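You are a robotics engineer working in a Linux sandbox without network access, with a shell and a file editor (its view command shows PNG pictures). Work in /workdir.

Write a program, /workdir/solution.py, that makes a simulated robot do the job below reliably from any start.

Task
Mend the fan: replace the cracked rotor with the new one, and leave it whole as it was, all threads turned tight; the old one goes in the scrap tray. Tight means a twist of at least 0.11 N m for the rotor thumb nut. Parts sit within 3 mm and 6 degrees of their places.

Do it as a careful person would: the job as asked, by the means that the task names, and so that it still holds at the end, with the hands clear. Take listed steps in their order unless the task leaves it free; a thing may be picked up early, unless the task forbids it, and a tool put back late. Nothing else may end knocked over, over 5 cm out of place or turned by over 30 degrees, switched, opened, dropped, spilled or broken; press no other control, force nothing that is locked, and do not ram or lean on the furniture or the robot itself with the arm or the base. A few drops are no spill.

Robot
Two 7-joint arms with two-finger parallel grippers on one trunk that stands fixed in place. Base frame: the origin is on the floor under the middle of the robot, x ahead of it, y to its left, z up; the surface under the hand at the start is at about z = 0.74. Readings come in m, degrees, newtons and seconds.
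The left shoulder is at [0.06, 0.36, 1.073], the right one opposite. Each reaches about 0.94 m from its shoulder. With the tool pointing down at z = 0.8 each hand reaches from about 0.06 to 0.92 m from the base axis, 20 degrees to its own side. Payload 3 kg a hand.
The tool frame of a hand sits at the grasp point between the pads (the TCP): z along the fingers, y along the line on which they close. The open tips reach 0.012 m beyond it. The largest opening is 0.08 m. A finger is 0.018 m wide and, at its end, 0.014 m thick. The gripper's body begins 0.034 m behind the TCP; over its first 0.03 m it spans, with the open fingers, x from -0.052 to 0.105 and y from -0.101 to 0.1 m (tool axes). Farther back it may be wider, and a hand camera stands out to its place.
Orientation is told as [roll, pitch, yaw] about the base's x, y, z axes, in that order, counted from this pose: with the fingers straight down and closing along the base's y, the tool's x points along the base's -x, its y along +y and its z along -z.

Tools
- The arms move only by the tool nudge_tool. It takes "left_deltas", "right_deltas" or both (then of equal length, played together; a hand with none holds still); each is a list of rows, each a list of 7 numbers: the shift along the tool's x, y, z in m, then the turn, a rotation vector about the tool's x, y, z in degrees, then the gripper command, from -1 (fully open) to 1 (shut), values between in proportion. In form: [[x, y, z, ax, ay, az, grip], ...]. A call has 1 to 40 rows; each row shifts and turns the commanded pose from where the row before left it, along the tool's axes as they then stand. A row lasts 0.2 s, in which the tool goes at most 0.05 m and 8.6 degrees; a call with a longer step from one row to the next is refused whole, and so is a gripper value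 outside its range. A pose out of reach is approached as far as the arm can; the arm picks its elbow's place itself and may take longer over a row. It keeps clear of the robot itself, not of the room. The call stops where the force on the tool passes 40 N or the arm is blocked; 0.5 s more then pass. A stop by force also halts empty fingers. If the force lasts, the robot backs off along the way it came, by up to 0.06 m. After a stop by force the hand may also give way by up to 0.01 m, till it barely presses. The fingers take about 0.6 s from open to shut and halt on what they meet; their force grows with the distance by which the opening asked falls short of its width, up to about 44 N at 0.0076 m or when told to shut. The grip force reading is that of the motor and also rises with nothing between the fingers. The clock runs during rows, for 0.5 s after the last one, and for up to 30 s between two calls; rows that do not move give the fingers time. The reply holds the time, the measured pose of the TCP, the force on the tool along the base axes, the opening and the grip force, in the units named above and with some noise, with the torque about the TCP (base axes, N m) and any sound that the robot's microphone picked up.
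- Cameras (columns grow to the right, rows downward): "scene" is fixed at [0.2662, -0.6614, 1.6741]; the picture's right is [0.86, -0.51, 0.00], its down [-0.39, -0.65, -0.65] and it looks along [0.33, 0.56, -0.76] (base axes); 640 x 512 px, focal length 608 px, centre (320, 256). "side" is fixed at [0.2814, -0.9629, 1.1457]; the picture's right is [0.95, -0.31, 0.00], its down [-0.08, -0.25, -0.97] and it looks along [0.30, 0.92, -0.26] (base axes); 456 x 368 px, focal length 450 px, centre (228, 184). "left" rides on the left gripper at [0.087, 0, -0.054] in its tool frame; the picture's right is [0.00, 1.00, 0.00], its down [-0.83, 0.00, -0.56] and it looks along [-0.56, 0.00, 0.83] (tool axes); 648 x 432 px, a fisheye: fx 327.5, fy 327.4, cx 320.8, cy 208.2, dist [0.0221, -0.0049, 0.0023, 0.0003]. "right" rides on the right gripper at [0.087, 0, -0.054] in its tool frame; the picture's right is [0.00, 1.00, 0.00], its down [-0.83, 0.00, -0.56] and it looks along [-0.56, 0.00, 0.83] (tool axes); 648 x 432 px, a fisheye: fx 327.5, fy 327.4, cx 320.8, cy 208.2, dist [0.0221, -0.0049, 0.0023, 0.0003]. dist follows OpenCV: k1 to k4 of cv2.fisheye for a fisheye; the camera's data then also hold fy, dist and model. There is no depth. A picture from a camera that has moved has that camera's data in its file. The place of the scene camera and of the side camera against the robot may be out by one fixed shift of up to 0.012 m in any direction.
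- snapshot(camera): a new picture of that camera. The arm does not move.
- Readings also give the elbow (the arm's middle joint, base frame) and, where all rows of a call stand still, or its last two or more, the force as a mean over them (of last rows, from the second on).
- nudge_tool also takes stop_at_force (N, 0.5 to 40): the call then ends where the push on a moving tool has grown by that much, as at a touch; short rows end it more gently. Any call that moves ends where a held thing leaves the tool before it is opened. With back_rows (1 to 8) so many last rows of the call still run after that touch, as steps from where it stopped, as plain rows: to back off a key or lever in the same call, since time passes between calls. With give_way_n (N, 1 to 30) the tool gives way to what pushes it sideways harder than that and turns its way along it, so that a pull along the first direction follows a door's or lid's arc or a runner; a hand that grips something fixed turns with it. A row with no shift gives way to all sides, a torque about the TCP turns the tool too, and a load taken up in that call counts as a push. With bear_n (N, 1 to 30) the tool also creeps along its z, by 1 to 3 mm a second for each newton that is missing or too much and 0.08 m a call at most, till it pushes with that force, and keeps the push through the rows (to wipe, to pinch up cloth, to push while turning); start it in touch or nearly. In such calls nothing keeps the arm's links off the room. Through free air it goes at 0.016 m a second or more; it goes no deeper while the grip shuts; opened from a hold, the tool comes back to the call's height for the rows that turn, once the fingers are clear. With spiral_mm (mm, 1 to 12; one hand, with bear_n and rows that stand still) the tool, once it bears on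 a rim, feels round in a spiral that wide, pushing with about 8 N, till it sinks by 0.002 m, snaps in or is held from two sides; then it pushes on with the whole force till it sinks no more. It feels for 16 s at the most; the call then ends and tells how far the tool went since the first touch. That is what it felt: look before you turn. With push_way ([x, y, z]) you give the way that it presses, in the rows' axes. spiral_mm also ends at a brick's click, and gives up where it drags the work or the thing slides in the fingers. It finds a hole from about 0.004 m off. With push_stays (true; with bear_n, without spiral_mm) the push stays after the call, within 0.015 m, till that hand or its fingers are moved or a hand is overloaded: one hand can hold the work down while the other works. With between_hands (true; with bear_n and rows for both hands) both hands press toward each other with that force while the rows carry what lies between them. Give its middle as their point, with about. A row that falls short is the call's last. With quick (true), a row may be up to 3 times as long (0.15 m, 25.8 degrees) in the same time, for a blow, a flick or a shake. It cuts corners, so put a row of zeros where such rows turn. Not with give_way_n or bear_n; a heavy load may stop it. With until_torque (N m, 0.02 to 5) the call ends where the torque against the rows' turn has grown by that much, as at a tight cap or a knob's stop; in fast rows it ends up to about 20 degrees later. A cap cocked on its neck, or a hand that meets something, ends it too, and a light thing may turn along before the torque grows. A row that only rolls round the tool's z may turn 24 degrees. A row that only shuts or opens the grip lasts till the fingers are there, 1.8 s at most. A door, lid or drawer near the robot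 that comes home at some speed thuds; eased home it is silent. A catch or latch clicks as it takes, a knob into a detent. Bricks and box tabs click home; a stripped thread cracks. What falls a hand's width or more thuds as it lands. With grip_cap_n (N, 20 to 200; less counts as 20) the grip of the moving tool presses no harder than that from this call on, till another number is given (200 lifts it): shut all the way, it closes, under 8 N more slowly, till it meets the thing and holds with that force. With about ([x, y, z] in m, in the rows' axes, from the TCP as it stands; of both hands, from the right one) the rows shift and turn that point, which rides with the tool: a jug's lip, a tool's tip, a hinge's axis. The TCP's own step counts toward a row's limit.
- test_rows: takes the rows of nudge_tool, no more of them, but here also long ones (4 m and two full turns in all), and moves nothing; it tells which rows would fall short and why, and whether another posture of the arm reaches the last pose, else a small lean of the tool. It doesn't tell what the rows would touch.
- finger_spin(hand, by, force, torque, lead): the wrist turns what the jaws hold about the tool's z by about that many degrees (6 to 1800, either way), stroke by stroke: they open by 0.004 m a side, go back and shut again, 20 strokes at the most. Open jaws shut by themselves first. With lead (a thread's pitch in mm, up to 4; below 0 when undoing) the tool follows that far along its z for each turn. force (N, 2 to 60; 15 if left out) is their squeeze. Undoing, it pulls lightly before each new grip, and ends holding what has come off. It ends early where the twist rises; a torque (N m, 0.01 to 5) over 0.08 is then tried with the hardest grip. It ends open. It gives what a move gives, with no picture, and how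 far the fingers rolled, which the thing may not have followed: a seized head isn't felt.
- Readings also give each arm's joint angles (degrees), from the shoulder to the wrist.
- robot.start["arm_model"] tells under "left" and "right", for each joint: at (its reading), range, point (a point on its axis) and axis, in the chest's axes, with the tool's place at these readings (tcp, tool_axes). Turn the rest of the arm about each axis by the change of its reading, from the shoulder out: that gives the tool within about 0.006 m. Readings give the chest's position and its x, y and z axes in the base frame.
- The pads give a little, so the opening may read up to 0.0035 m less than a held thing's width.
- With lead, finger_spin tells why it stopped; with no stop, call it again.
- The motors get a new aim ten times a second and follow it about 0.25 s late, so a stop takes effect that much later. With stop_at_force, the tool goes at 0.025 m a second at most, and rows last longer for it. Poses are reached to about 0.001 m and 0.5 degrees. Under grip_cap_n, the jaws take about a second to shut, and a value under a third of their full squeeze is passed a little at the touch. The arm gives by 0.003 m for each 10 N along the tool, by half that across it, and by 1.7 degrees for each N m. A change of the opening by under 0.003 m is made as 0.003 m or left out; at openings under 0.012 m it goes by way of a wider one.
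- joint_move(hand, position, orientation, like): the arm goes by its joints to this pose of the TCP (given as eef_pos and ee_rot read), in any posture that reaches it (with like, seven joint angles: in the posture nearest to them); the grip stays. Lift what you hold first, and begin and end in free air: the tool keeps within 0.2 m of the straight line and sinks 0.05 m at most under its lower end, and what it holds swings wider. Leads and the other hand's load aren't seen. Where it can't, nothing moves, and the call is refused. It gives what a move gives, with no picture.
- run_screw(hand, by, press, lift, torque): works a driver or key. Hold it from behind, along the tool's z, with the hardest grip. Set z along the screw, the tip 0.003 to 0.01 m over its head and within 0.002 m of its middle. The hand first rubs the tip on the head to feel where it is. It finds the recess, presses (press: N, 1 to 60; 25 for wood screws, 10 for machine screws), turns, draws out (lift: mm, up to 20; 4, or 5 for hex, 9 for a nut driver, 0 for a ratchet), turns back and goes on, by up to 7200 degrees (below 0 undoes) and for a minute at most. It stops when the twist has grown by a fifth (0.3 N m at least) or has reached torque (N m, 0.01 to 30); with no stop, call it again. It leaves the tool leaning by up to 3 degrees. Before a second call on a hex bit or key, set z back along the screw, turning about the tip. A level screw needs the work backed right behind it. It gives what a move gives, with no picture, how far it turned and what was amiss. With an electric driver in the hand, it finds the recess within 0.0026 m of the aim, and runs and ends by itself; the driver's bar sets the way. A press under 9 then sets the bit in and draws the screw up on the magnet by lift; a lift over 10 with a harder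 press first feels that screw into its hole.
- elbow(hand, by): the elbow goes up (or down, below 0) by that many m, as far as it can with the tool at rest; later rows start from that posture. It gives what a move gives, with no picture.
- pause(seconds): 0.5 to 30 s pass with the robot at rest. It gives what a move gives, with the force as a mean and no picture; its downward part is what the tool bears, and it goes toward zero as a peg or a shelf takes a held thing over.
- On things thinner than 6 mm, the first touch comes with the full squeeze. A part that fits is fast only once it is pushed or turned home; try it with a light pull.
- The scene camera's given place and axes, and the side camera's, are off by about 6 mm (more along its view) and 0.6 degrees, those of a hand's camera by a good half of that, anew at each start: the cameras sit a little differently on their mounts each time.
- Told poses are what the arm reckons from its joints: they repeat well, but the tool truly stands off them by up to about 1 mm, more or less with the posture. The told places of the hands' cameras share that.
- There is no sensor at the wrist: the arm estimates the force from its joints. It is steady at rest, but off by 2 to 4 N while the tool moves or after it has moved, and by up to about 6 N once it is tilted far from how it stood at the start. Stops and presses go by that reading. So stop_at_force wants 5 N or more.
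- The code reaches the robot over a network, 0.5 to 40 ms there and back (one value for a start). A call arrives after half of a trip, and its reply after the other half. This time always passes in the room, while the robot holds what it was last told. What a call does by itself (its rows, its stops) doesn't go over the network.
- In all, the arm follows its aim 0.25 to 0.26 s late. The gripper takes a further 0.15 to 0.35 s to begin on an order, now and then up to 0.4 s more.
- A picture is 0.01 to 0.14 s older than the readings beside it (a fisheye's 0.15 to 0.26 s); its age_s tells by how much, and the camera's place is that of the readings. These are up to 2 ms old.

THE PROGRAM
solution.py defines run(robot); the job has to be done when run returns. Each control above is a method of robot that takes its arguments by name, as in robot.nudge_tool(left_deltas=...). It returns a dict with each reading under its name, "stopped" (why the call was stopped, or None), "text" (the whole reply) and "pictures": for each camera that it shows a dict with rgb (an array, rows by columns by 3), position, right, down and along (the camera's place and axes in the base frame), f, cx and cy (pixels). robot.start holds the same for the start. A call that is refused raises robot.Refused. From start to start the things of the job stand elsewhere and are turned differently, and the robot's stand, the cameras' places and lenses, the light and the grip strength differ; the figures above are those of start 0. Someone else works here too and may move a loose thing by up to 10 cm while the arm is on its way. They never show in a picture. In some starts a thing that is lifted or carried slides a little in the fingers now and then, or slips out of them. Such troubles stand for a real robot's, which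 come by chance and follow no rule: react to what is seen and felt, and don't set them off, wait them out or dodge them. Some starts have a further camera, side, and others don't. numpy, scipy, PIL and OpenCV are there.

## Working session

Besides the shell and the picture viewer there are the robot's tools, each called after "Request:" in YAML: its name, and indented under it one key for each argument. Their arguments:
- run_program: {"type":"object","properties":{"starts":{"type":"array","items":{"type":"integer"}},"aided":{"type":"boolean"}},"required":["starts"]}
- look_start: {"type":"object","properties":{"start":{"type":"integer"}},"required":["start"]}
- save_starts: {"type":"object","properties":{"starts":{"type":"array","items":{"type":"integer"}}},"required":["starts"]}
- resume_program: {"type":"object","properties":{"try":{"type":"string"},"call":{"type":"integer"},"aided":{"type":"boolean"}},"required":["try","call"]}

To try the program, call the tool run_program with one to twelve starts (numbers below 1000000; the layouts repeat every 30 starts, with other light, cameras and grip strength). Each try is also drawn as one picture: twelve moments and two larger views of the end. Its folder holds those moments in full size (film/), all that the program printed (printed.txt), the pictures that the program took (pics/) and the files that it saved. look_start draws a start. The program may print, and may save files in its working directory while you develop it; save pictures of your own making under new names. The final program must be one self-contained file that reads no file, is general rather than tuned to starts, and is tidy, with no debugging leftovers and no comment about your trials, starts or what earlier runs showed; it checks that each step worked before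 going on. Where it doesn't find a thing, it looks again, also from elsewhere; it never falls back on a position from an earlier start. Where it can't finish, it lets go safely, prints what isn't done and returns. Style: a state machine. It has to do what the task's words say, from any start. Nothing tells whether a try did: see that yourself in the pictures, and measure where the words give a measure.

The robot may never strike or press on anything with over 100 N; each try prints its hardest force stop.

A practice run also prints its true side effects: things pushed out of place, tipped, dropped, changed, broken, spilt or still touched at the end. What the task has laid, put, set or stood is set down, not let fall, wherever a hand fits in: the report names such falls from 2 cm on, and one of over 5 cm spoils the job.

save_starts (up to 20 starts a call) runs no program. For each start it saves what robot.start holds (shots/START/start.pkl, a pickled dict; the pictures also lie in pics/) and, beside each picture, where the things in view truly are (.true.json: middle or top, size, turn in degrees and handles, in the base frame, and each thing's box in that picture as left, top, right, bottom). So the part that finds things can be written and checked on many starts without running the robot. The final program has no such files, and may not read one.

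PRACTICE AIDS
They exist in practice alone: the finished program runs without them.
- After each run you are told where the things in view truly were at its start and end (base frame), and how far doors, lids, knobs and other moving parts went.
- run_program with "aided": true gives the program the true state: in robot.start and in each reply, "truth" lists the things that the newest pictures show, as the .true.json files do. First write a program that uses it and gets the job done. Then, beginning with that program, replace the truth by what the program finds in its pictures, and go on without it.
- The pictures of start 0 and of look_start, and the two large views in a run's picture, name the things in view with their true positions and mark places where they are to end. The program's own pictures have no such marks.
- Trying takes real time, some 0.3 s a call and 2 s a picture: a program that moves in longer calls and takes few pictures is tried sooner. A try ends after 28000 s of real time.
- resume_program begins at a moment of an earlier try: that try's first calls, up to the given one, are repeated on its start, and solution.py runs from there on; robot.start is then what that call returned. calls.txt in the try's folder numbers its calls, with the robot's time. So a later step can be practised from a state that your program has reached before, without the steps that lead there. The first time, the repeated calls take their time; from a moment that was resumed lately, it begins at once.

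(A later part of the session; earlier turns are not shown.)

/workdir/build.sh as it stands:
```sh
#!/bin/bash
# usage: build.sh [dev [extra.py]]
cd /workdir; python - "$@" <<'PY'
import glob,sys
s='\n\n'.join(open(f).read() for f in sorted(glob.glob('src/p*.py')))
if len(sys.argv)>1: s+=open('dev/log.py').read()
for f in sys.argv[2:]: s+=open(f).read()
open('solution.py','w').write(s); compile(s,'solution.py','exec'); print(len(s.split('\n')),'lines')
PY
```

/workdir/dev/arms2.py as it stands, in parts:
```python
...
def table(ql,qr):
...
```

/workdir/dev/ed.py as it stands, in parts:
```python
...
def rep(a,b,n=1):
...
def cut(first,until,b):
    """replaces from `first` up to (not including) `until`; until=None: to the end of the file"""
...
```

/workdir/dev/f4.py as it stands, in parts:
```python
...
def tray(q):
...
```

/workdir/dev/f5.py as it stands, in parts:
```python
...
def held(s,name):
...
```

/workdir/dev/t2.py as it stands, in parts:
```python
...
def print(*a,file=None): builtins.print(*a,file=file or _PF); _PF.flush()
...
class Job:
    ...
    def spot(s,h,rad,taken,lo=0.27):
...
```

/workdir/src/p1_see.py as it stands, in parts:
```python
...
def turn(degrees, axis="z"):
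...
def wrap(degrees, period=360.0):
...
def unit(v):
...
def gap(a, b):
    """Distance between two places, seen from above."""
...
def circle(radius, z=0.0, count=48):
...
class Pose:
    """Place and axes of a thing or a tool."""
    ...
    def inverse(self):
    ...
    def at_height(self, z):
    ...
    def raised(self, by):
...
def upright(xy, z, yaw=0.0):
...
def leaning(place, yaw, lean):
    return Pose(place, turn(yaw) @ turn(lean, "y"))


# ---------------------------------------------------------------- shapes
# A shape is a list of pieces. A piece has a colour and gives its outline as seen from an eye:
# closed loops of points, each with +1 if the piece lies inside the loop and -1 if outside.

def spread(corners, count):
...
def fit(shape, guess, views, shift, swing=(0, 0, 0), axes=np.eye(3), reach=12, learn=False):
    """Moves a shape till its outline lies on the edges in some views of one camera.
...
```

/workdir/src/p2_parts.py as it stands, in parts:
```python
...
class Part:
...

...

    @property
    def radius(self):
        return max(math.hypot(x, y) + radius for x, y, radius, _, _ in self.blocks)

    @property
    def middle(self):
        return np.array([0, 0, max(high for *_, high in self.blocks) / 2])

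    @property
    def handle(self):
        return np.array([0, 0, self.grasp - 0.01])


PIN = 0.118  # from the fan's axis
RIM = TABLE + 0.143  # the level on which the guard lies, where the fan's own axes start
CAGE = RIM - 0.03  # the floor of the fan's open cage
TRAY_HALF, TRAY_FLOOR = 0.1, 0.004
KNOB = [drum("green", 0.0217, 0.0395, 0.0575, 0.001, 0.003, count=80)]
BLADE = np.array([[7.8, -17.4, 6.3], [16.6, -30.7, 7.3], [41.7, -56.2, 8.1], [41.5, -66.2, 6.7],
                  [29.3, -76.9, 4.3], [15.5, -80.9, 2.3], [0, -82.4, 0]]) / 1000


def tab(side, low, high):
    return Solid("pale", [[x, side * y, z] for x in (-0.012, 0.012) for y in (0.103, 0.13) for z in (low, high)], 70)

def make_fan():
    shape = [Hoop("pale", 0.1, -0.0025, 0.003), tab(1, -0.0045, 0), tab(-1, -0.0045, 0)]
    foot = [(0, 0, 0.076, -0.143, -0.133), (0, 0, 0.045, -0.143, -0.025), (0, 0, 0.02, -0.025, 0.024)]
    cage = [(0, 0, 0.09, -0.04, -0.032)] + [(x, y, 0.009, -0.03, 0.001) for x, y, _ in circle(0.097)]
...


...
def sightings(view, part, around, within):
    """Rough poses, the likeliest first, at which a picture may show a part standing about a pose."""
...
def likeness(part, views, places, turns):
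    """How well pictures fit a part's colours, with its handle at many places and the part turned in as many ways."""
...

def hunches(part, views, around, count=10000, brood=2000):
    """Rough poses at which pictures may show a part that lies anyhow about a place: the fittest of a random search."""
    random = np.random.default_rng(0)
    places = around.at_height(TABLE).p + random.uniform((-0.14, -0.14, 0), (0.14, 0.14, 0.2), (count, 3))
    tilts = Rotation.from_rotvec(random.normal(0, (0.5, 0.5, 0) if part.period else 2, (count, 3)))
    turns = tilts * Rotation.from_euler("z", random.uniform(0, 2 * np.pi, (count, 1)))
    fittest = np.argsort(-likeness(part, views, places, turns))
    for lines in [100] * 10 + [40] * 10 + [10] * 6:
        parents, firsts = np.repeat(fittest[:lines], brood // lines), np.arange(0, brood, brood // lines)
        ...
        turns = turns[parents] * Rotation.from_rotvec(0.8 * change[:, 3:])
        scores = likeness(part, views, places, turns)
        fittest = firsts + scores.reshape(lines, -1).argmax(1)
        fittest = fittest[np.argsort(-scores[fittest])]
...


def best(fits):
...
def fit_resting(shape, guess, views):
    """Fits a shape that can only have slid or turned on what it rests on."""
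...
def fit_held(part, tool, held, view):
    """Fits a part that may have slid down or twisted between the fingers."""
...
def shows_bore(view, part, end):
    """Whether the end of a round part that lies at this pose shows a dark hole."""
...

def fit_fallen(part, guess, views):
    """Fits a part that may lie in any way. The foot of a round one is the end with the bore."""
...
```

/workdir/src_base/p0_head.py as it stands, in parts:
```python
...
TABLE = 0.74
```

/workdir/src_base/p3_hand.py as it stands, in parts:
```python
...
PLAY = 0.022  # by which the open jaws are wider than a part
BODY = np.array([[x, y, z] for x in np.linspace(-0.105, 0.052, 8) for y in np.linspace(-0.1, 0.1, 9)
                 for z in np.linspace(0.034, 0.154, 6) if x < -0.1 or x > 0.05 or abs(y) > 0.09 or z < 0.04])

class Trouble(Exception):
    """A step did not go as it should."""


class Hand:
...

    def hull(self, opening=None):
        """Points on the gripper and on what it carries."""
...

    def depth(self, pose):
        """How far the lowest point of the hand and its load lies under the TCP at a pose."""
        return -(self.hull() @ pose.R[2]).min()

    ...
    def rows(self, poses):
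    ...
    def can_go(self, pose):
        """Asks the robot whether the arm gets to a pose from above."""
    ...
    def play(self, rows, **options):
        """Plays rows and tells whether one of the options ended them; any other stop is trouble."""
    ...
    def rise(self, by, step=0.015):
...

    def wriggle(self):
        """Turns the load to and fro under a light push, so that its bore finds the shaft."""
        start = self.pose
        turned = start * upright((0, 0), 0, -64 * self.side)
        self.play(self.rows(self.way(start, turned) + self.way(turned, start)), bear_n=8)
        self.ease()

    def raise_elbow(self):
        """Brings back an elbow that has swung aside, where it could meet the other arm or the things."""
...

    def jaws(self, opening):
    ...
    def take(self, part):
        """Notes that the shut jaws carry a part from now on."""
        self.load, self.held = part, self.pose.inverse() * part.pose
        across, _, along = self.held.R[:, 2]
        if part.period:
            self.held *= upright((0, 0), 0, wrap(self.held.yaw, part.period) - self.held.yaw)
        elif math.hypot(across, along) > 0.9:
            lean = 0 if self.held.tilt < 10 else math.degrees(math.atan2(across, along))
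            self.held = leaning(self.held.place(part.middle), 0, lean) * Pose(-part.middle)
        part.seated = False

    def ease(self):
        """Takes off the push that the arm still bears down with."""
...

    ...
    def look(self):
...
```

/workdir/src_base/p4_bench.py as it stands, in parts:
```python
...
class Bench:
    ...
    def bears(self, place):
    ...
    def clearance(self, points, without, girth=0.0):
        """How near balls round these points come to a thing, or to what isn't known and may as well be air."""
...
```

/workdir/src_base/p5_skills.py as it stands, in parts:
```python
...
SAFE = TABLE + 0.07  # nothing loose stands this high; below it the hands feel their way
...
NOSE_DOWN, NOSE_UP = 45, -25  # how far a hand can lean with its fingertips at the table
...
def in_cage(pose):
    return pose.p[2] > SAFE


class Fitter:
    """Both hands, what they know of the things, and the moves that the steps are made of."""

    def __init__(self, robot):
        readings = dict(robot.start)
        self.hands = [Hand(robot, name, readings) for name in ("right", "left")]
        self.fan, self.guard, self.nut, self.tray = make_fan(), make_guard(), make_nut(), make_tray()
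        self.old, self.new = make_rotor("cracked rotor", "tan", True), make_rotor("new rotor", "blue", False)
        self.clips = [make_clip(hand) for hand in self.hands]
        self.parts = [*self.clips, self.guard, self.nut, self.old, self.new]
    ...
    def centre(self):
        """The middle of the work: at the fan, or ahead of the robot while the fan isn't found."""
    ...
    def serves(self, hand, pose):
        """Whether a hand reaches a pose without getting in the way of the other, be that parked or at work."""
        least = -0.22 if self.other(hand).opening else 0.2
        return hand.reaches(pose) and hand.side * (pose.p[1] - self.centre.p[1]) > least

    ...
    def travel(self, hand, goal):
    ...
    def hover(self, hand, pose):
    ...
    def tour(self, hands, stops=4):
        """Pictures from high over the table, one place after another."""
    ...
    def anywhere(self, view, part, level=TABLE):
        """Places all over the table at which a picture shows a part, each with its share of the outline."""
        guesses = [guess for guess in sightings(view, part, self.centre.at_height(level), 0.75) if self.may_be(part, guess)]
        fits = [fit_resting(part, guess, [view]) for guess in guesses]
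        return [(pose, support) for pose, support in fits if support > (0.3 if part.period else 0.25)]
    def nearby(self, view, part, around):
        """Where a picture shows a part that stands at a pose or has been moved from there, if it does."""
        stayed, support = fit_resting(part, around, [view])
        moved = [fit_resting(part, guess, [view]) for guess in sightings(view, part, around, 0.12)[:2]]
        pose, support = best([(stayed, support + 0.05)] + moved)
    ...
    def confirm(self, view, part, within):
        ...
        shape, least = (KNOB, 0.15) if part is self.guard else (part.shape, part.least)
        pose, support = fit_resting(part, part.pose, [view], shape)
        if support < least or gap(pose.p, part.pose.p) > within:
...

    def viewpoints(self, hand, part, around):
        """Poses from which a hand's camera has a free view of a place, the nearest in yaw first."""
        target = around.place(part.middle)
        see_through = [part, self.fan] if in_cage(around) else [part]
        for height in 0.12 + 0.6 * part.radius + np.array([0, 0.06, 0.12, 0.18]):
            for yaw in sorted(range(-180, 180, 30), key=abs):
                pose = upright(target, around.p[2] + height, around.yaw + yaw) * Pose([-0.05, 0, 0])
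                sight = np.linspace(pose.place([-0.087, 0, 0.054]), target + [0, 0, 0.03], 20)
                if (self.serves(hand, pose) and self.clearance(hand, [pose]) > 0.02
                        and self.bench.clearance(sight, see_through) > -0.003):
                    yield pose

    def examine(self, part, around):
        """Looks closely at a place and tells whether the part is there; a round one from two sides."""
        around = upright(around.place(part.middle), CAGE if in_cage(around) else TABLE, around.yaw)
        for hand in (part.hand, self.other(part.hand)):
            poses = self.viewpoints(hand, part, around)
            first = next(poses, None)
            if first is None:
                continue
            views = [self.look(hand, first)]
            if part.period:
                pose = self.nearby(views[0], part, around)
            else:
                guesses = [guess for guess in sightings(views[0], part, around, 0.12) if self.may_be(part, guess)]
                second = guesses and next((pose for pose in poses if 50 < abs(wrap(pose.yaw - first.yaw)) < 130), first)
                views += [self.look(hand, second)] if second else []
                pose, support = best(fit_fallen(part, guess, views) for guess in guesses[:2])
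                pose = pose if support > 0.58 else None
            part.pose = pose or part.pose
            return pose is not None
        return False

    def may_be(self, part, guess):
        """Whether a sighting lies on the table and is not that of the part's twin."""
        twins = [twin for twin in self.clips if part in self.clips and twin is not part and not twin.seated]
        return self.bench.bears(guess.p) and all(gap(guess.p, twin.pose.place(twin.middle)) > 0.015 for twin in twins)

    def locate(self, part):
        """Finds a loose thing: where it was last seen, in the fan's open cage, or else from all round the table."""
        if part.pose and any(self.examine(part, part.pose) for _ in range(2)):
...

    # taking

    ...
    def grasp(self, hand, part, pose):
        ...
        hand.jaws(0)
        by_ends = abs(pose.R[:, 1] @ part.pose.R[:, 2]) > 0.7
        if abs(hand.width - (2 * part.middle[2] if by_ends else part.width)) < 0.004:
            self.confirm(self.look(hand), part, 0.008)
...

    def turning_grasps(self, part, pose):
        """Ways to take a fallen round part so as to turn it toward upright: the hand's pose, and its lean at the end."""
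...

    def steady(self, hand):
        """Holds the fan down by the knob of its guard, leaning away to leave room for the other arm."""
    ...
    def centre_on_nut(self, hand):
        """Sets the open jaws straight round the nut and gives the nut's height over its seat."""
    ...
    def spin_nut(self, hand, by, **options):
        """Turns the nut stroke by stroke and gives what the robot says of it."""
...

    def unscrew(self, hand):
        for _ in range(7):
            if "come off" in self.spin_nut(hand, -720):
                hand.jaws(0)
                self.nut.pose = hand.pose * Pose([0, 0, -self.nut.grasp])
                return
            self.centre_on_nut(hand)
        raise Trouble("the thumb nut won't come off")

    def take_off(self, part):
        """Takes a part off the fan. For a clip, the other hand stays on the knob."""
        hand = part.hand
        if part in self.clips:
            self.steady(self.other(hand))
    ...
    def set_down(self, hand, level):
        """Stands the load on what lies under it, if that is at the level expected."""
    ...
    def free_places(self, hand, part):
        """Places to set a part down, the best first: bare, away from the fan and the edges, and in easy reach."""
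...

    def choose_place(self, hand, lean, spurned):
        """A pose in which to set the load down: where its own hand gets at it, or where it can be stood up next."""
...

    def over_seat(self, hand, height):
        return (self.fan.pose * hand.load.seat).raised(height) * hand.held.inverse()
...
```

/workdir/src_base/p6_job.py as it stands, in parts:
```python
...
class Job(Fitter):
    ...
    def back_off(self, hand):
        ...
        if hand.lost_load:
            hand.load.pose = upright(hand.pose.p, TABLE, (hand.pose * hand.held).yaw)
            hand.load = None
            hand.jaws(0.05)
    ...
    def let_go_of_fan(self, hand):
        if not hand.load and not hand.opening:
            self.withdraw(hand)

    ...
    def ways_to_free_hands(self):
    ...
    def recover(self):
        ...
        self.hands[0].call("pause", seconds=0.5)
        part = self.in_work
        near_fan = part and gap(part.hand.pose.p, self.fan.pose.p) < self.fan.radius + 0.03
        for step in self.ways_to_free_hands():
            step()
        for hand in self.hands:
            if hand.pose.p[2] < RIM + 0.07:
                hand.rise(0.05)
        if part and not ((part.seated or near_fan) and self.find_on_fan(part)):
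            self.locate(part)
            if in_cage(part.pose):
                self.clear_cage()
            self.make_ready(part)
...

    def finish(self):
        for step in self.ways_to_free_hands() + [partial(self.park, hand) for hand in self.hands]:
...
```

```bash
cd /workdir && grep -n "finger_spin" runs/027_start26/calls.txt | cut -c1-160; sed -n 528,544p runs/027_start26/log.txt | cut -c1-200; cat > solution.py <<'E'
import numpy as np
def run(robot):
    def show(tag,r):
        T={t['name']:t for t in r.get('truth') or []}
        n,f=T.get('rotor thumb nut',{}),T.get('table fan',{})
        print(tag,r['left_eef_pos'][2],r['left_ee_rot'][2],'F',r['left_wrist_force'][2],'Mz',r['left_moment'][2],'nut',n.get('centre'),n.get('yaw'),'fan',f.get('centre'),f.get('yaw'),r['stopped'])
    def go(tag,rows,**o): show(tag,robot.nudge_tool(left_deltas=rows,**o))
    still=[[0,0,0,0,0,0,1]]
    go('shut',still); go('rest',still*3)
    for i in range(3): go('up',[[0,0,-0.002,0,0,0,1]]+still*3)
    for i in range(3): go('down',[[0,0,0.002,0,0,0,1]]+still*3)
    for i in range(5): go('ccw',[[0,0,0,0,0,-8,1]]*2+still*3)
E
```

```text
178:178 306.0 s finger_spin
182:182 370.2 s finger_spin
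187:187 436.6 s finger_spin
191:191 457.5 s finger_spin
213:213 523.3 s finger_spin
> 209 nudge left_=(12, [-0.0005, 0.0, 0.0448, 0.1996, -0.2004, 0.2361], -0.23) stop_=6 
>   t 479.0 l [0.4601, 0.0006, 0.9184] [0.1, -0.2, 0.7] F [0.4, -0.4, -2.2] Mz 0.2 w 0.0498 j7 45.6
> 210 nudge left_=(2, [0.0, 0.0, 0.0, 0.0, 0.0, 0.0], -0.23) 
>   t 479.9 l [0.4602, 0.0007, 0.9186] [0.1, -0.2, 0.7] F [0.5, -0.4, -2.2] Mz 0.2 w 0.0498 j7 45.5
> 211 snaps camer=left pic47
#    confirm thumb nut -> True (0.4609 0.0011 0.9017 y0.5 t0.0) err -0.1 1.1 -0.3 sup 0.75 pic47
> 212 nudge left_=(1, [-0.0007, 0.0004, 0.0, 0.1004, 0.1998, 0.2366], -0.23) 
>   t 480.7 l [0.461, 0.0016, 0.9185] [-0.4, 0.0, 0.2] F [0.4, -0.3, -2.7] Mz 0.13 w 0.0498 j7 44.3
#   straddle -> True  sup 0.95 pic47
#   unscrew left [call 212 t 480.7]
> 213 finge hand=left by=-720 lead=-1.25 
>   t 523.3 l [0.456, -0.0036, 0.9259] [0.1, 0.7, 60.2] F [-0.3, -0.2, -0.8] Mz 0.05 w 0.0264 j7 103.6
! 213 fingers rolled: -421.0
! 213 strokes: 4
! 213 stopped: it has come off its thread and is still held
#    spin_nut -> kes: 4|stopped: it has come off its thread and is still held   pic47
> 214 nudge left_=(1, [0.0, 0.0, 0.0, 0.0, 0.0, 0.0], 1.0) 
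```

Request:
resume_program:
  try: "runs/027_start26"
  call: 212
  aided: true

```text
start 26: the program ran to its end; ended at 499 s after 13 calls; force stops 0; side effects: tfan nut is still touched; picture: runs/029_start26/film.png
truly, at the start (base frame, m): new rotor middle [0.473, 0.329, 0.757], turned -92.0 degrees; fan guard middle [0.46, 0.0, 0.912], turned -90.0 degrees; rotor thumb nut middle [0.46, 0.0, 0.904], turned -90.0 degrees; guard clip middle [0.46, 0.118, 0.897], turned -90.0 degrees; guard clip middle [0.46, -0.118, 0.897], turned -90.0 degrees; cracked rotor middle [0.46, -0.006, 0.877], turned -90.0 degrees; tfan scrap top [0.473, -0.331, 0.744], turned -107.0 degrees; leaflet middle [0.799, -0.37, 0.873], turned -95.0 degrees; table fan middle [0.46, 0.0, 0.823], turned -90.0 degrees; scrap tray middle [0.473, -0.331, 0.751], turned -107.0 degrees
truly, at the end (base frame, m): new rotor middle [0.473, 0.329, 0.757], turned -92.0 degrees; fan guard middle [0.667, 0.209, 0.769], turned -90.0 degrees; rotor thumb nut middle [0.461, 0.002, 0.912], turned -176.0 degrees; guard clip middle [0.619, 0.461, 0.75], turned -90.0 degrees; guard clip middle [0.411, -0.552, 0.75], turned -90.0 degrees; cracked rotor middle [0.465, -0.003, 0.877], turned -48.0 degrees; tfan scrap top [0.473, -0.331, 0.744], turned -107.0 degrees; table fan middle [0.46, 0.001, 0.823], turned -48.0 degrees; scrap tray middle [0.473, -0.331, 0.751], turned -107.0 degrees; leaflet middle [0.799, -0.37, 0.873], turned -95.0 degrees
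shut 0.9179 0.1 F -1.1 Mz 0.11 nut [0.461, 0.001, 0.912] 124.0 fan [0.461, 0.001, 0.823] -90.0 None
rest 0.9179 0.1 F -1.1 Mz 0.09 nut [0.461, 0.001, 0.912] 124.0 fan [0.461, 0.001, 0.823] -90.0 None
up 0.9204 0.1 F -2.6 Mz 0.07 nut [0.461, 0.001, 0.914] 124.0 fan [0.461, 0.001, 0.823] -90.0 None
up 0.9221 0.1 F -1.6 Mz 0.05 nut [0.461, 0.001, 0.916] 124.0 fan [0.461, 0.001, 0.823] -90.0 None
up 0.9243 0.1 F -0.8 Mz 0.01 nut [0.461, 0.001, 0.918] 124.0 fan [0.461, 0.001, 0.823] -90.0 None
down 0.9228 0.1 F -0.7 Mz 0.06 nut [0.461, 0.001, 0.917] 124.0 fan [0.461, 0.001, 0.823] -90.0 None
down 0.9207 0.1 F -1.4 Mz 0.08 nut [0.461, 0.001, 0.915] 124.0 fan [0.461, 0.001, 0.823] -90.0 None
down 0.9178 0.1 F -2.9 Mz 0.04 nut [0.461, 0.0, 0.912] 123.0 fan [0.461, 0.0, 0.823] -90.0 None
ccw 0.9177 16.1 F -1.4 Mz -0.07 nut [0.461, 0.001, 0.912] 131.0 fan [0.461, 0.001, 0.823] -85.0 None
ccw 0.9176 32.1 F -4.1 Mz 0.15 nut [0.461, 0.001, 0.912] 139.0 fan [0.461, 0.001, 0.823] -77.0 None
ccw 0.9176 48.0 F -2.5 Mz -0.15 nut [0.461, 0.002, 0.912] 153.0 fan [0.461, 0.002, 0.823] -63.0 None
ccw 0.9185 64.4 F -1.7 Mz 0.15 nut [0.461, 0.001, 0.912] 168.0 fan [0.46, 0.001, 0.823] -48.0 None
ccw 0.9184 80.1 F -0.7 Mz 0.09 nut [0.461, 0.002, 0.912] -176.0 fan [0.46, 0.001, 0.823] -48.0 None
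```

```bash
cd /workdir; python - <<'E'
import json,glob
for d in sorted(glob.glob('/workdir/runs/028_*')):
    L=[json.loads(l) for l in open(d+'/log.jsonl')]
    for i,r in enumerate(L):
        if r['args'].get('bear_n')==8 and 'fit_nut' in r['tag']:
            def T(j):
                t={}
                for q in L[:j+1]:
                    for x in q.get('truth') or []: t[x['name']]=x
                return t['rotor thumb nut']['centre'][2],t['rotor thumb nut']['yaw'],t['table fan']['yaw'],t['table fan']['centre'][:2]
            print(d[-7:],r['n'],r['args'].get('spiral_mm'),T(i-1),T(i),T(i+3),r['left_eef_pos'][2])
E
```

```text
start27 382 None (0.915, 75.0, -90.0, [0.511, -0.1]) (0.912, 14.0, -89.0, [0.511, -0.1]) (0.912, 14.0, -89.0, [0.511, -0.1]) 0.9157
start30 294 None (0.912, 88.0, -90.0, [0.511, 0.051]) (0.912, 88.0, -90.0, [0.511, 0.051]) (0.912, 88.0, -90.0, [0.511, 0.051]) 0.918
start31 287 None (0.912, 87.0, -90.0, [0.561, 0.05]) (0.912, 86.0, -90.0, [0.561, 0.05]) (0.912, 86.0, -90.0, [0.561, 0.05]) 0.9175
start32 297 None (0.914, 90.0, -90.0, [0.511, -0.05]) (0.912, 90.0, -90.0, [0.511, -0.05]) (0.912, 90.0, -90.0, [0.511, -0.05]) 0.9175
start33 300 None (0.915, 88.0, -90.0, [0.51, 0.05]) (0.912, 88.0, -90.0, [0.51, 0.05]) (0.912, 88.0, -90.0, [0.51, 0.05]) 0.9175
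start34 299 None (0.914, 73.0, -90.0, [0.46, 0.051]) (0.912, 73.0, -90.0, [0.46, 0.051]) (0.912, 73.0, -90.0, [0.46, 0.051]) 0.9206
start35 295 None (0.912, -90.0, -90.0, [0.561, 0.1]) (0.912, -90.0, -90.0, [0.561, 0.1]) (0.912, -90.0, -90.0, [0.561, 0.1]) 0.9174
start36 301 None (0.913, 89.0, -90.0, [0.511, 0.1]) (0.912, 89.0, -90.0, [0.511, 0.1]) (0.912, 89.0, -90.0, [0.511, 0.1]) 0.9175
start37 296 None (0.912, -66.0, -90.0, [0.461, -0.05]) (0.912, -66.0, -90.0, [0.461, -0.05]) (0.912, -66.0, -90.0, [0.461, -0.05]) 0.9195
start38 303 None (0.914, 85.0, -90.0, [0.461, 0.1]) (0.912, 85.0, -90.0, [0.461, 0.1]) (0.912, 85.0, -90.0, [0.461, 0.1]) 0.9173
start39 304 None (0.912, 86.0, -90.0, [0.46, 0.101]) (0.912, 86.0, -90.0, [0.46, 0.101]) (0.912, 86.0, -90.0, [0.46, 0.101]) 0.9185
start40 298 None (0.912, 93.0, -90.0, [0.46, 0.05]) (0.912, 93.0, -90.0, [0.46, 0.05]) (0.912, 93.0, -90.0, [0.46, 0.05]) 0.9179
```

```bash
cd /workdir && for d in runs/028_* runs/024_*; do grep -B1 -m1 -A0 "come off" $d/log.txt >/dev/null; grep "fingers rolled: -" $d/log.txt | grep '^!' | awk '{s+=$5} END{printf "%d ", s}'; done; echo; cd dev && python - <<'E'
from ed import *
# ---- geometry and parts
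rep('''    @property
    def tilt(self):
''','''    @property
    def heading(self):
        """The way toward which it tilts."""
        return math.degrees(math.atan2(self.R[1, 2], self.R[0, 2]))

    @property
    def tilt(self):
''')
rep('''        return np.array([0, 0, self.grasp - 0.01])
''','''        return np.array([0, 0, self.grasp - 0.01])

    def turned_toward(self, pose, yaw):
        """Of the poses that look the same as this one, that nearest to a yaw."""
        off = pose.yaw - yaw
        return pose * upright((0, 0), 0, (wrap(off, self.period) if self.period else 0) - off)

    def on_table(self, pose):
        """The nearest pose in which it rests on the table: upright, on its side or on its head."""
        tilt = 90 * round(pose.tilt / 90)
        middle = [*pose.place(self.middle)[:2], TABLE + (self.width / 2 if tilt == 90 else self.middle[2])]
        tip = turn(pose.heading) @ turn(tilt - pose.tilt, "y") @ turn(-pose.heading)
        return Pose(middle, tip @ pose.R) * Pose(-self.middle)
''')
rep('''    foot = [(0, 0, 0.076, -0.143, -0.133), (0, 0, 0.045, -0.143, -0.025), (0, 0, 0.02, -0.025, 0.024)]''',
    '''    foot = [(0, 0, 0.076, -0.143, -0.133), (0, 0, 0.045, -0.143, -0.025), (0, 0, 0.011, -0.025, 0.024)]''')
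cut('def fit_fallen(',None,'''def right_way_up(part, pose, views):
    """Turns the pose of a round part end for end if its foot is not the end with the bore."""
    flip = Pose(2 * part.middle, turn(180, "y"))
    ends = [(view, end) for view in views for end in (pose, pose * flip)]
    view, foot = max(ends, key=lambda seen: unit(seen[1].p - seen[0].pose.p) @ seen[1].R[:, 2])
    return foot if shows_bore(view, part, foot) else foot * flip


def fit_fallen(part, guess, views):
    """Fits a part that may lie in any way, and rests it on the table if it lies that low."""
    for _ in range(2):
        guess, support = fit(part.shape, guess, views, (0.004, 0.004, 0.004), (10, 10, 10))
        guess = guess if part.period else right_way_up(part, guess, views)
    rested = part.on_table(guess)
    over = guess.place(part.middle)[2] - rested.place(part.middle)[2]
    if -0.008 < over < 0.0025 and (not part.period or guess.tilt < 2):
        return fit_resting(part.shape, rested, views)[0], support
    return guess, support * (over > 0)
''')
# ---- hand
cut('BODY = np.array(','\n\nclass Trouble','''BODY = np.array([[x, y, 0.034] for x in np.linspace(-0.105, 0.052, 16) for y in np.linspace(-0.1, 0.1, 19)]
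                + [[x, y, z] for x in np.linspace(-0.105, 0.052, 8) for y in np.linspace(-0.1, 0.1, 9)
                   for z in np.linspace(0.058, 0.154, 5) if x < -0.1 or x > 0.05 or abs(y) > 0.09])
''')
cut('    def hull(self','    def depth(','''    @property
    def holds_fan(self):
        return not self.opening and not self.load

    def hull(self, opening=None):
        """Points on the gripper and on what it carries, or on the empty gripper with this opening."""
        half = (opening or self.opening or self.width) / 2
        fingers = [[x, side * (half + out), z] for x in (-0.009, 0.009) for side in (1, -1)
                   for out, z in ((0, -0.012), (0.014, -0.012), (0.022, 0.002), (0.03, 0.015))]
        load = [self.held.place(piece.points[::6]) for piece in self.load.shape] if self.load and not opening else []
        return np.vstack([BODY, fingers, *load])

''')
rep('''    def depth(self, pose):
        """How far the lowest point of the hand and its load lies under the TCP at a pose."""
        return -(self.hull() @ pose.R[2]).min()''','''    def depth(self, pose, opening=None):
        """How far the lowest point of that hull lies under the TCP at a pose."""
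        return -(self.hull(opening) @ pose.R[2]).min()''')
cut('    def wriggle(','    def raise_elbow','''    def wriggle(self):
        """Turns the load clockwise under a light push, so that its bore finds the shaft."""
        self.play(self.rows(self.way(self.pose, self.pose * upright((0, 0), 0, -96))), bear_n=8)
        self.ease()

''')
cut('''        self.load, self.held = part, self.pose.inverse() * part.pose''','    def ease(','''        self.load, self.held = part, self.pose.inverse() * part.pose
        if part.period:
            self.held = part.turned_toward(self.held, 0)
        elif abs(self.held.R[1, 2]) < 0.4:
            lean = 0 if self.held.tilt < 10 else lean_of(self.held)
            self.held = leaning(self.held.place(part.middle), 0, lean) * Pose(-part.middle)
        part.seated = False

''')
rep('''    return Pose(place, turn(yaw) @ turn(lean, "y"))
''','''    return Pose(place, turn(yaw) @ turn(lean, "y"))


def lean_of(pose):
    """How far a pose tilts toward x."""
    return math.degrees(math.atan2(pose.R[0, 2], pose.R[2, 2]))
''')
# ---- skills
rep('''    return pose.p[2] > SAFE

''','''    return pose.p[2] > SAFE


def best_lean(held):
    """The lean of a hand in which what it holds comes nearest to standing, or else to lying flat."""
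    if abs(held.R[1, 2]) > 0.4 or held.tilt < 1:
        return 0
    lean = lean_of(held)
    goal = 0 if NOSE_UP - 28 < -lean < NOSE_DOWN + 28 else math.copysign(90, lean)
    return np.clip(goal - lean, NOSE_UP, NOSE_DOWN)

''')
rep("least = -0.22 if self.other(hand).opening else 0.2","least = 0.2 if self.other(hand).holds_fan else -0.22")
rep('''        guesses = [guess for guess in sightings(view, part, self.centre.at_height(level), 0.75) if self.may_be(part, guess)]
        fits = [fit_resting(part, guess, [view]) for guess in guesses]''','''        guesses = sightings(view, part, self.centre.at_height(level), 0.75)
        fits = [fit_resting(part.shape, guess, [view]) for guess in guesses if self.may_be(part, guess)]''')
rep("stayed, support = fit_resting(part, around, [view])","stayed, support = fit_resting(part.shape, around, [view])")
rep("moved = [fit_resting(part, guess, [view]) for","moved = [fit_resting(part.shape, guess, [view]) for")
rep("fit_resting(part, part.pose, [view], shape)","fit_resting(shape, part.pose, [view])")
cut('    def viewpoints(','    # taking','''    def viewpoints(self, hand, part, around):
        """Up to three poses, well apart, from which a hand's camera has a free view of a place."""
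        target = around.place(part.middle)
        see_through = [part, self.fan] if in_cage(around) else [part]
        heights = 0.12 + 0.6 * part.radius + np.array([0, 0.06, 0.12, 0.18])
        poses = []
        for height, yaw in itertools.product(heights, sorted(range(-180, 180, 30), key=abs)):
            pose = upright(target, around.p[2] + height, around.yaw + yaw) * Pose([-0.05, 0, 0])
            sight = np.linspace(pose.place([-0.087, 0, 0.054]), target + [0, 0, 0.03], 20)
            if (len(poses) < 3 and all(abs(wrap(pose.yaw - other.yaw)) > 45 for other in poses)
                    and self.serves(hand, pose) and self.clearance(hand, [pose]) > 0.02
                    and self.bench.clearance(sight, see_through) > -0.003):
                poses.append(pose)
        return poses

    def may_be(self, part, pose):
        """Whether a sighting lies over the table and is not that of the part's twin."""
        twins = [twin for twin in self.clips if part in self.clips and twin is not part]
        return self.bench.bears(pose.p) and all(np.linalg.norm(pose.p - twin.pose.p) > 0.017 for twin in twins)

    def make_out(self, part, views, around):
        """The pose in which pictures show a part, however it lies, if they do."""
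        if part is self.tray:
            return self.nearby(views[0], part, around)
        guesses = sightings(views[0], part, around.at_height(TABLE), 0.12)[:2] + [self.fan.pose * part.seat]
        guesses += hunches(part, views, around, partial(self.may_be, part))
        pose, support = best(fit_fallen(part, guess, views) for guess in guesses if self.may_be(part, guess))
        if support < part.least + 0.12 or part is self.guard and fit_resting(KNOB, pose, views)[1] < 0.4:
            return None
        return part.turned_toward(pose, around.yaw)

    def examine(self, part, around):
        """Looks closely at a place from several sides and tells whether the part is about there."""
        around = upright(around.place(part.middle), CAGE if in_cage(around) else TABLE, around.yaw)
        choices = [(hand, self.viewpoints(hand, part, around)) for hand in (part.hand, self.other(part.hand))]
        hand, poses = max(choices, key=lambda choice: min(len(choice[1]), 2))
        views = [self.look(hand, pose) for pose in poses[:1 if part is self.tray else 3]]
        pose = views and self.make_out(part, views, around)
        if pose:
            part.pose, part.seated = pose, self.on_shaft(part, pose)
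        return bool(pose)

    def on_shaft(self, part, pose):
        """Whether a part at this pose is on its shaft or pin, if not quite home."""
        off = part.seat and (self.fan.pose * part.seat).inverse() * pose
        return bool(off and math.hypot(*off.p[:2]) < 0.008 and abs(off.p[2]) < part.entry + 0.006 and off.tilt < 12)

    def likely_places(self, part):
        """Where to look for a thing: where it was, under that, on the fan, all over the table, and round the fan."""
        if part.pose:
            yield from (part.pose, part.pose.at_height(TABLE))
        yield self.fan.pose
        for view in self.tour((part.hand, self.other(part.hand))):
            yield from (guess for guess, _ in self.anywhere(view, part))
        yield from (self.centre * Pose(place) for place in circle(0.17, count=4))

    def locate(self, part):
        for around in self.likely_places(part):
            if self.examine(part, around) and (gap(around.p, part.pose.p) < 0.04 or self.examine(part, part.pose)):
                return
        raise Trouble(f"the {part.name} is not to be seen")

    def regard(self, hand):
        """Looks how the load sits between the fingers."""
        view = self.look(hand)
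        hand.held = hand.pose.inverse() * fit_held(hand.load, hand.pose, hand.held, view)[0]
        return view

''')
rep('''        by_ends = abs(pose.R[:, 1] @ part.pose.R[:, 2]) > 0.7
        if abs(hand.width - (2 * part.middle[2] if by_ends else part.width)) < 0.004:''','''        askew = abs(pose.R[:, 1] @ part.pose.R[:, 2]) > 0.4
        if abs(hand.width - part.width) < 0.004 or askew and hand.width > 0.015:''')
cut('    def turning_grasps(','    def steady(','''    def square_grasp(self, part, pose, margin):
        """How a part's own hand takes it squarely, if it stands free on the bare table at this pose."""
        if pose.tilt > 1 or pose.p[2] > TABLE + 0.001 or gap(pose.p, self.tray.pose.p) < TRAY_HALF:
            return None
        yaws = sorted((wrap(yaw) for yaw in range(0, 360, part.period or 15)), key=abs)
        grasps = (pose * upright((0, 0), part.grasp, yaw) for yaw in yaws)
        return next((grasp for grasp in grasps if self.gets_at(part.hand, part, grasp, margin)), None)

    def side_grasps(self, part, pose):
        """Ways to take a part by its sides however it lies, first those from which the hand turns it best upright."""
        lies = 10 < pose.tilt < 170
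        yaws = pose.heading + np.arange(0, 360, 180 if lies else 30)
        if part.period:
            place = pose.place([0, 0, part.grasp])
            return [leaning(place, yaw, lean_of(upright((0, 0), 0, -yaw) * pose)) for yaw in yaws]
        place = pose.place(part.middle) + [*0.003 * pose.R[:2, 2], 0.003]
        place[2] = max(place[2], pose.place(part.shape[0].points)[:, 2].min() + 0.0157)
        grasps = [leaning(place, yaw, lean) for lean in (0, 20, NOSE_UP, NOSE_DOWN) for yaw in yaws]
        return sorted(grasps, key=lambda grasp: round(tilt_left(grasp.inverse() * pose) / 15))

    def any_grasps(self, part):
        """Those ways, and more that only get a round part out of a tight spot."""
        grasps = self.side_grasps(part, part.pose)
        if part.period:
            return grasps
        return grasps + [leaning(grasps[0].p, grasps[0].yaw + yaw, lean) * Pose([aside, 0, 0])
                         for aside in (0, 0.005, -0.005) for yaw in (0, 180, 90, 270, 45, 135, 225, 315)
                         for lean in (0, NOSE_UP, NOSE_DOWN)]

    def gets_at(self, hand, part, pose, margin):
        """Whether an open hand can come down on a part, or go up from it, in this pose."""
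        way, opening = [pose.raised(height) for height in np.arange(0, 0.1, 0.02)], part.width + PLAY
        return (self.serves(hand, pose) and pose.p[2] - hand.depth(pose, opening) > TABLE - 0.001
                and self.clearance(hand, way, part, opening=opening) > margin
                and (pose.tilt < 10 or hand.can_go(pose)))

    def choose_grasp(self, part, failed):
        """A hand and a pose in which to get hold of a part, unlike those that have failed; None if there is none."""
        grasps = [grasp for grasp in self.any_grasps(part) if not any(alike(grasp, other) for other in failed)]
        ways = itertools.product((0.015, 0.006, 0, -0.004), (part.hand, self.other(part.hand)), grasps)
        return next(((hand, grasp) for margin, hand, grasp in ways if self.gets_at(hand, part, grasp, margin)), None)

    def make_ready(self, part):
        """Sees to it that a loose part stands upright where its own hand gets at it; gives the pose to take it in."""
        failed = []
        for _ in range(8):
            self.locate(part)
            square = self.square_grasp(part, part.pose, 0.015) or self.square_grasp(part, part.pose, 0.006)
            if square or part.seated:
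                return square
            hand, grasp = self.choose_grasp(part, failed) or (None, None)
            if not hand:
                self.make_room(part)
            elif self.grasp(hand, part, grasp):
                hand.take(part)
                self.put_aside(hand)
            else:
                failed.append(grasp)
        raise Trouble(f"the {part.name} can't be stood up")

    def make_room(self, part):
        """Takes a rotor or the loose guard out of the way of a small part that has fallen beside it."""
        for other in (self.old, self.new, self.guard):
            near = gap(other.pose.p, part.pose.p) < other.radius + 0.04 and in_cage(other.pose) == in_cage(part.pose)
            free = not other.seated or part is self.nut
            if near and free and not part.period:
                self.take(other)
                return self.put_aside(other.hand)
        raise Trouble(f"there is no way to get at the {part.name}")

    def fetch(self, part):
        for _ in range(4):
            grasp = self.make_ready(part)
            if grasp and self.grasp(part.hand, part, grasp):
                return part.hand.take(part)
        raise Trouble(f"the {part.name} can't be picked up")

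''')
rep('''    return np.clip(goal - lean, NOSE_UP, NOSE_DOWN)

''','''    return np.clip(goal - lean, NOSE_UP, NOSE_DOWN)


def tilt_left(held):
    return (leaning([0, 0, 0], 0, best_lean(held)) * held).tilt


def alike(a, b):
    return gap(a.p, b.p) < 0.01 and Rotation.from_matrix(a.R.T @ b.R).magnitude() < math.radians(25)

''')
cut('    def unscrew(','    def take_off(','''    def unscrew(self, hand):
        """A nut that rests at the thread's start drags the fan if it is undone there, so no call begins there."""
        for _ in range(7):
            height = self.centre_on_nut(hand)
            if height > 0.0055:
                self.spin_nut(hand, 360, torque=0.16)
            if "come off" in self.spin_nut(hand, -1440 if height > 0.0035 else -720):
                hand.jaws(0)
                self.nut.pose = hand.pose * Pose([0, 0, -self.nut.grasp])
                return
        raise Trouble("the thumb nut won't come off")

''')
cut('    def choose_place(','    def over_seat(','''    def choose_place(self, hand, spurned):
        """A pose in which to set the load down: where its own hand gets at it, or where it can be stood up next."""
        part, lean = hand.load, best_lean(hand.held)
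        yaws = sorted(range(-180, 180, 15), key=abs)
        for margin, place, yaw in itertools.product((0.02, 0.008), self.free_places(hand, part), yaws):
            pose = leaning([*place, TABLE], hand.pose.yaw + yaw, lean)
            pose = pose.raised(hand.depth(pose))
            if any(gap(place, other) < 0.08 for other in spurned) or not self.gets_at(hand, part, pose, margin):
                continue
            left = part.on_table(pose * hand.held)
            if left.tilt < 45:
                if self.square_grasp(part, left, margin):
                    return pose
            elif any(self.gets_at(hand, part, grasp, margin + 0.015) for grasp in self.side_grasps(part, left)[:2]):
                return pose
        raise Trouble(f"there is no room for the {part.name}")

    def put_aside(self, hand):
        """Stands the load on a free part of the table."""
        spurned = []
        for _ in range(3):
            pose = self.choose_place(hand, spurned)
            self.travel(hand, self.hover(hand, pose))
            self.regard(hand)
            if self.set_down(hand, TABLE):
                return
            spurned.append(pose.p)
        raise Trouble(f"the {hand.load.name} can't be set down")

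''')
# ---- hunches keep off what can't be
rep('''def hunches(part, views, around, count=10000, brood=2000):''','''def hunches(part, views, around, may_be, count=10000, brood=2000):''')
rep('''    places = around.at_height(TABLE).p + random.uniform((-0.14, -0.14, 0), (0.14, 0.14, 0.2), (count, 3))
''','''    span = 0.13 + part.radius / 2
    places = around.at_height(TABLE).p + random.uniform((-span, -span, 0), (span, span, 0.21), (count, 3))
''')
rep('''    fittest = np.argsort(-likeness(part, views, places, turns))
''','''    fittest = np.argsort(-likeness(part, views, places, turns) * may_be(places))
''')
rep('''        scores = likeness(part, views, places, turns)
''','''        scores = likeness(part, views, places, turns) * may_be(places)
''')
cut('    def may_be(','    def make_out(','''    def may_be(self, part, places):
        """Whether places lie over the table and apart from the part's twin."""
        twins = [twin for twin in self.clips if part in self.clips and twin is not part]
        apart = [np.linalg.norm(places - twin.pose.place(twin.middle), axis=-1) > 0.016 for twin in twins]
        return np.all([self.bench.bears(places), *apart], 0)

''')
rep("for guess in guesses if self.may_be(part, guess)]\n        return [(pose, support)","for guess in guesses if self.may_be(part, guess.p)]\n        return [(pose, support)")
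rep("for guess in guesses if self.may_be(part, guess))","for guess in guesses if self.may_be(part, guess.p))")
# ---- job
rep('''            hand.load.pose = upright(hand.pose.p, TABLE, (hand.pose * hand.held).yaw)
''','''            level = RIM if gap(hand.pose.p, self.fan.pose.p) < self.fan.radius + hand.load.radius else TABLE
            hand.load.pose = upright(hand.pose.p, level, (hand.pose * hand.held).yaw)
''')
rep("        if not hand.load and not hand.opening:\n","        if hand.holds_fan:\n")
cut('''        part = self.in_work
        near_fan''','    def finish(','''        for step in self.ways_to_free_hands():
            step()
        for hand in self.hands:
            if hand.pose.p[2] < RIM + 0.07:
                hand.rise(0.05)
        if self.in_work:
            self.make_ready(self.in_work)

''')
E
cd .. && ./build.sh
```

```text
-2400 -2400 -2410 -2400 -2400 -2400 -2160 -2410 -2160 -2400 -2400 -2400 -2410 -2410 -2410 -2160 -2410 -2160 -2160 -2400 -2400 -2160 -2410 -2400 
1609 lines
```

```bash
cd /workdir && grep -E "finge.*by=-|^! .*(fingers rolled|stopped: it)|centre_on_nut" runs/028_start35/log.txt | head -14 | cut -c1-150; echo; grep -E "finge.*by=-|^! .*(fingers rolled|stopped: it)|centre_on_nut" runs/028_start36/log.txt | head -13 | cut -c1-150
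```

```text
> 183 finge hand=left by=-720 lead=-1.25 
! 183 fingers rolled: -720.0
#    centre_on_nut -> 0.0024 (0.5612 0.1003 0.8969 y0.5 t0.0) err 0.2 0.3 -0.1 sup 0.93 pic40
> 187 finge hand=left by=-720 lead=-1.25 
! 187 fingers rolled: -720.0
#    centre_on_nut -> 0.0047 (0.5613 0.1007 0.8992 y0.6 t0.0) err 0.3 0.7 0.2 sup 0.75 pic41
> 191 finge hand=left by=-720 lead=-1.25 
! 191 fingers rolled: -720.0
! 191 stopped: it has come off its thread and is still held
! 300 fingers rolled: 720.0
# centre_on_nut -> 0.0054 (0.5610 0.1002 0.8999 y0.4 t0.0) err -0.0 0.2 0.9 sup 0.73 pic66
! 306 fingers rolled: 720.0
# centre_on_nut -> 0.0030 (0.5611 0.1002 0.8975 y0.5 t0.0) err 0.1 0.2 0.5 sup 0.68 pic67
! 312 fingers rolled: 720.0

> 188 finge hand=left by=-720 lead=-1.25 
! 188 fingers rolled: -720.0
#    centre_on_nut -> 0.0022 (0.5103 0.1001 0.8967 y0.2 t0.0) err -0.7 0.1 -0.3 sup 0.65 pic40
> 192 finge hand=left by=-720 lead=-1.25 
! 192 fingers rolled: -720.0
#    centre_on_nut -> 0.0050 (0.5101 0.1005 0.8995 y0.1 t0.0) err -0.9 0.5 0.5 sup 0.73 pic41
> 197 finge hand=left by=-720 lead=-1.25 
! 197 fingers rolled: -720.0
#    centre_on_nut -> 0.0075 (0.5100 0.1003 0.9020 y0.1 t0.0) err -1.0 0.3 -0.0 sup 0.73 pic42
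> 200 finge hand=left by=-720 lead=-1.25 
! 200 fingers rolled: -250.0
! 200 stopped: it has come off its thread and is still held
! 306 fingers rolled: 720.0
```

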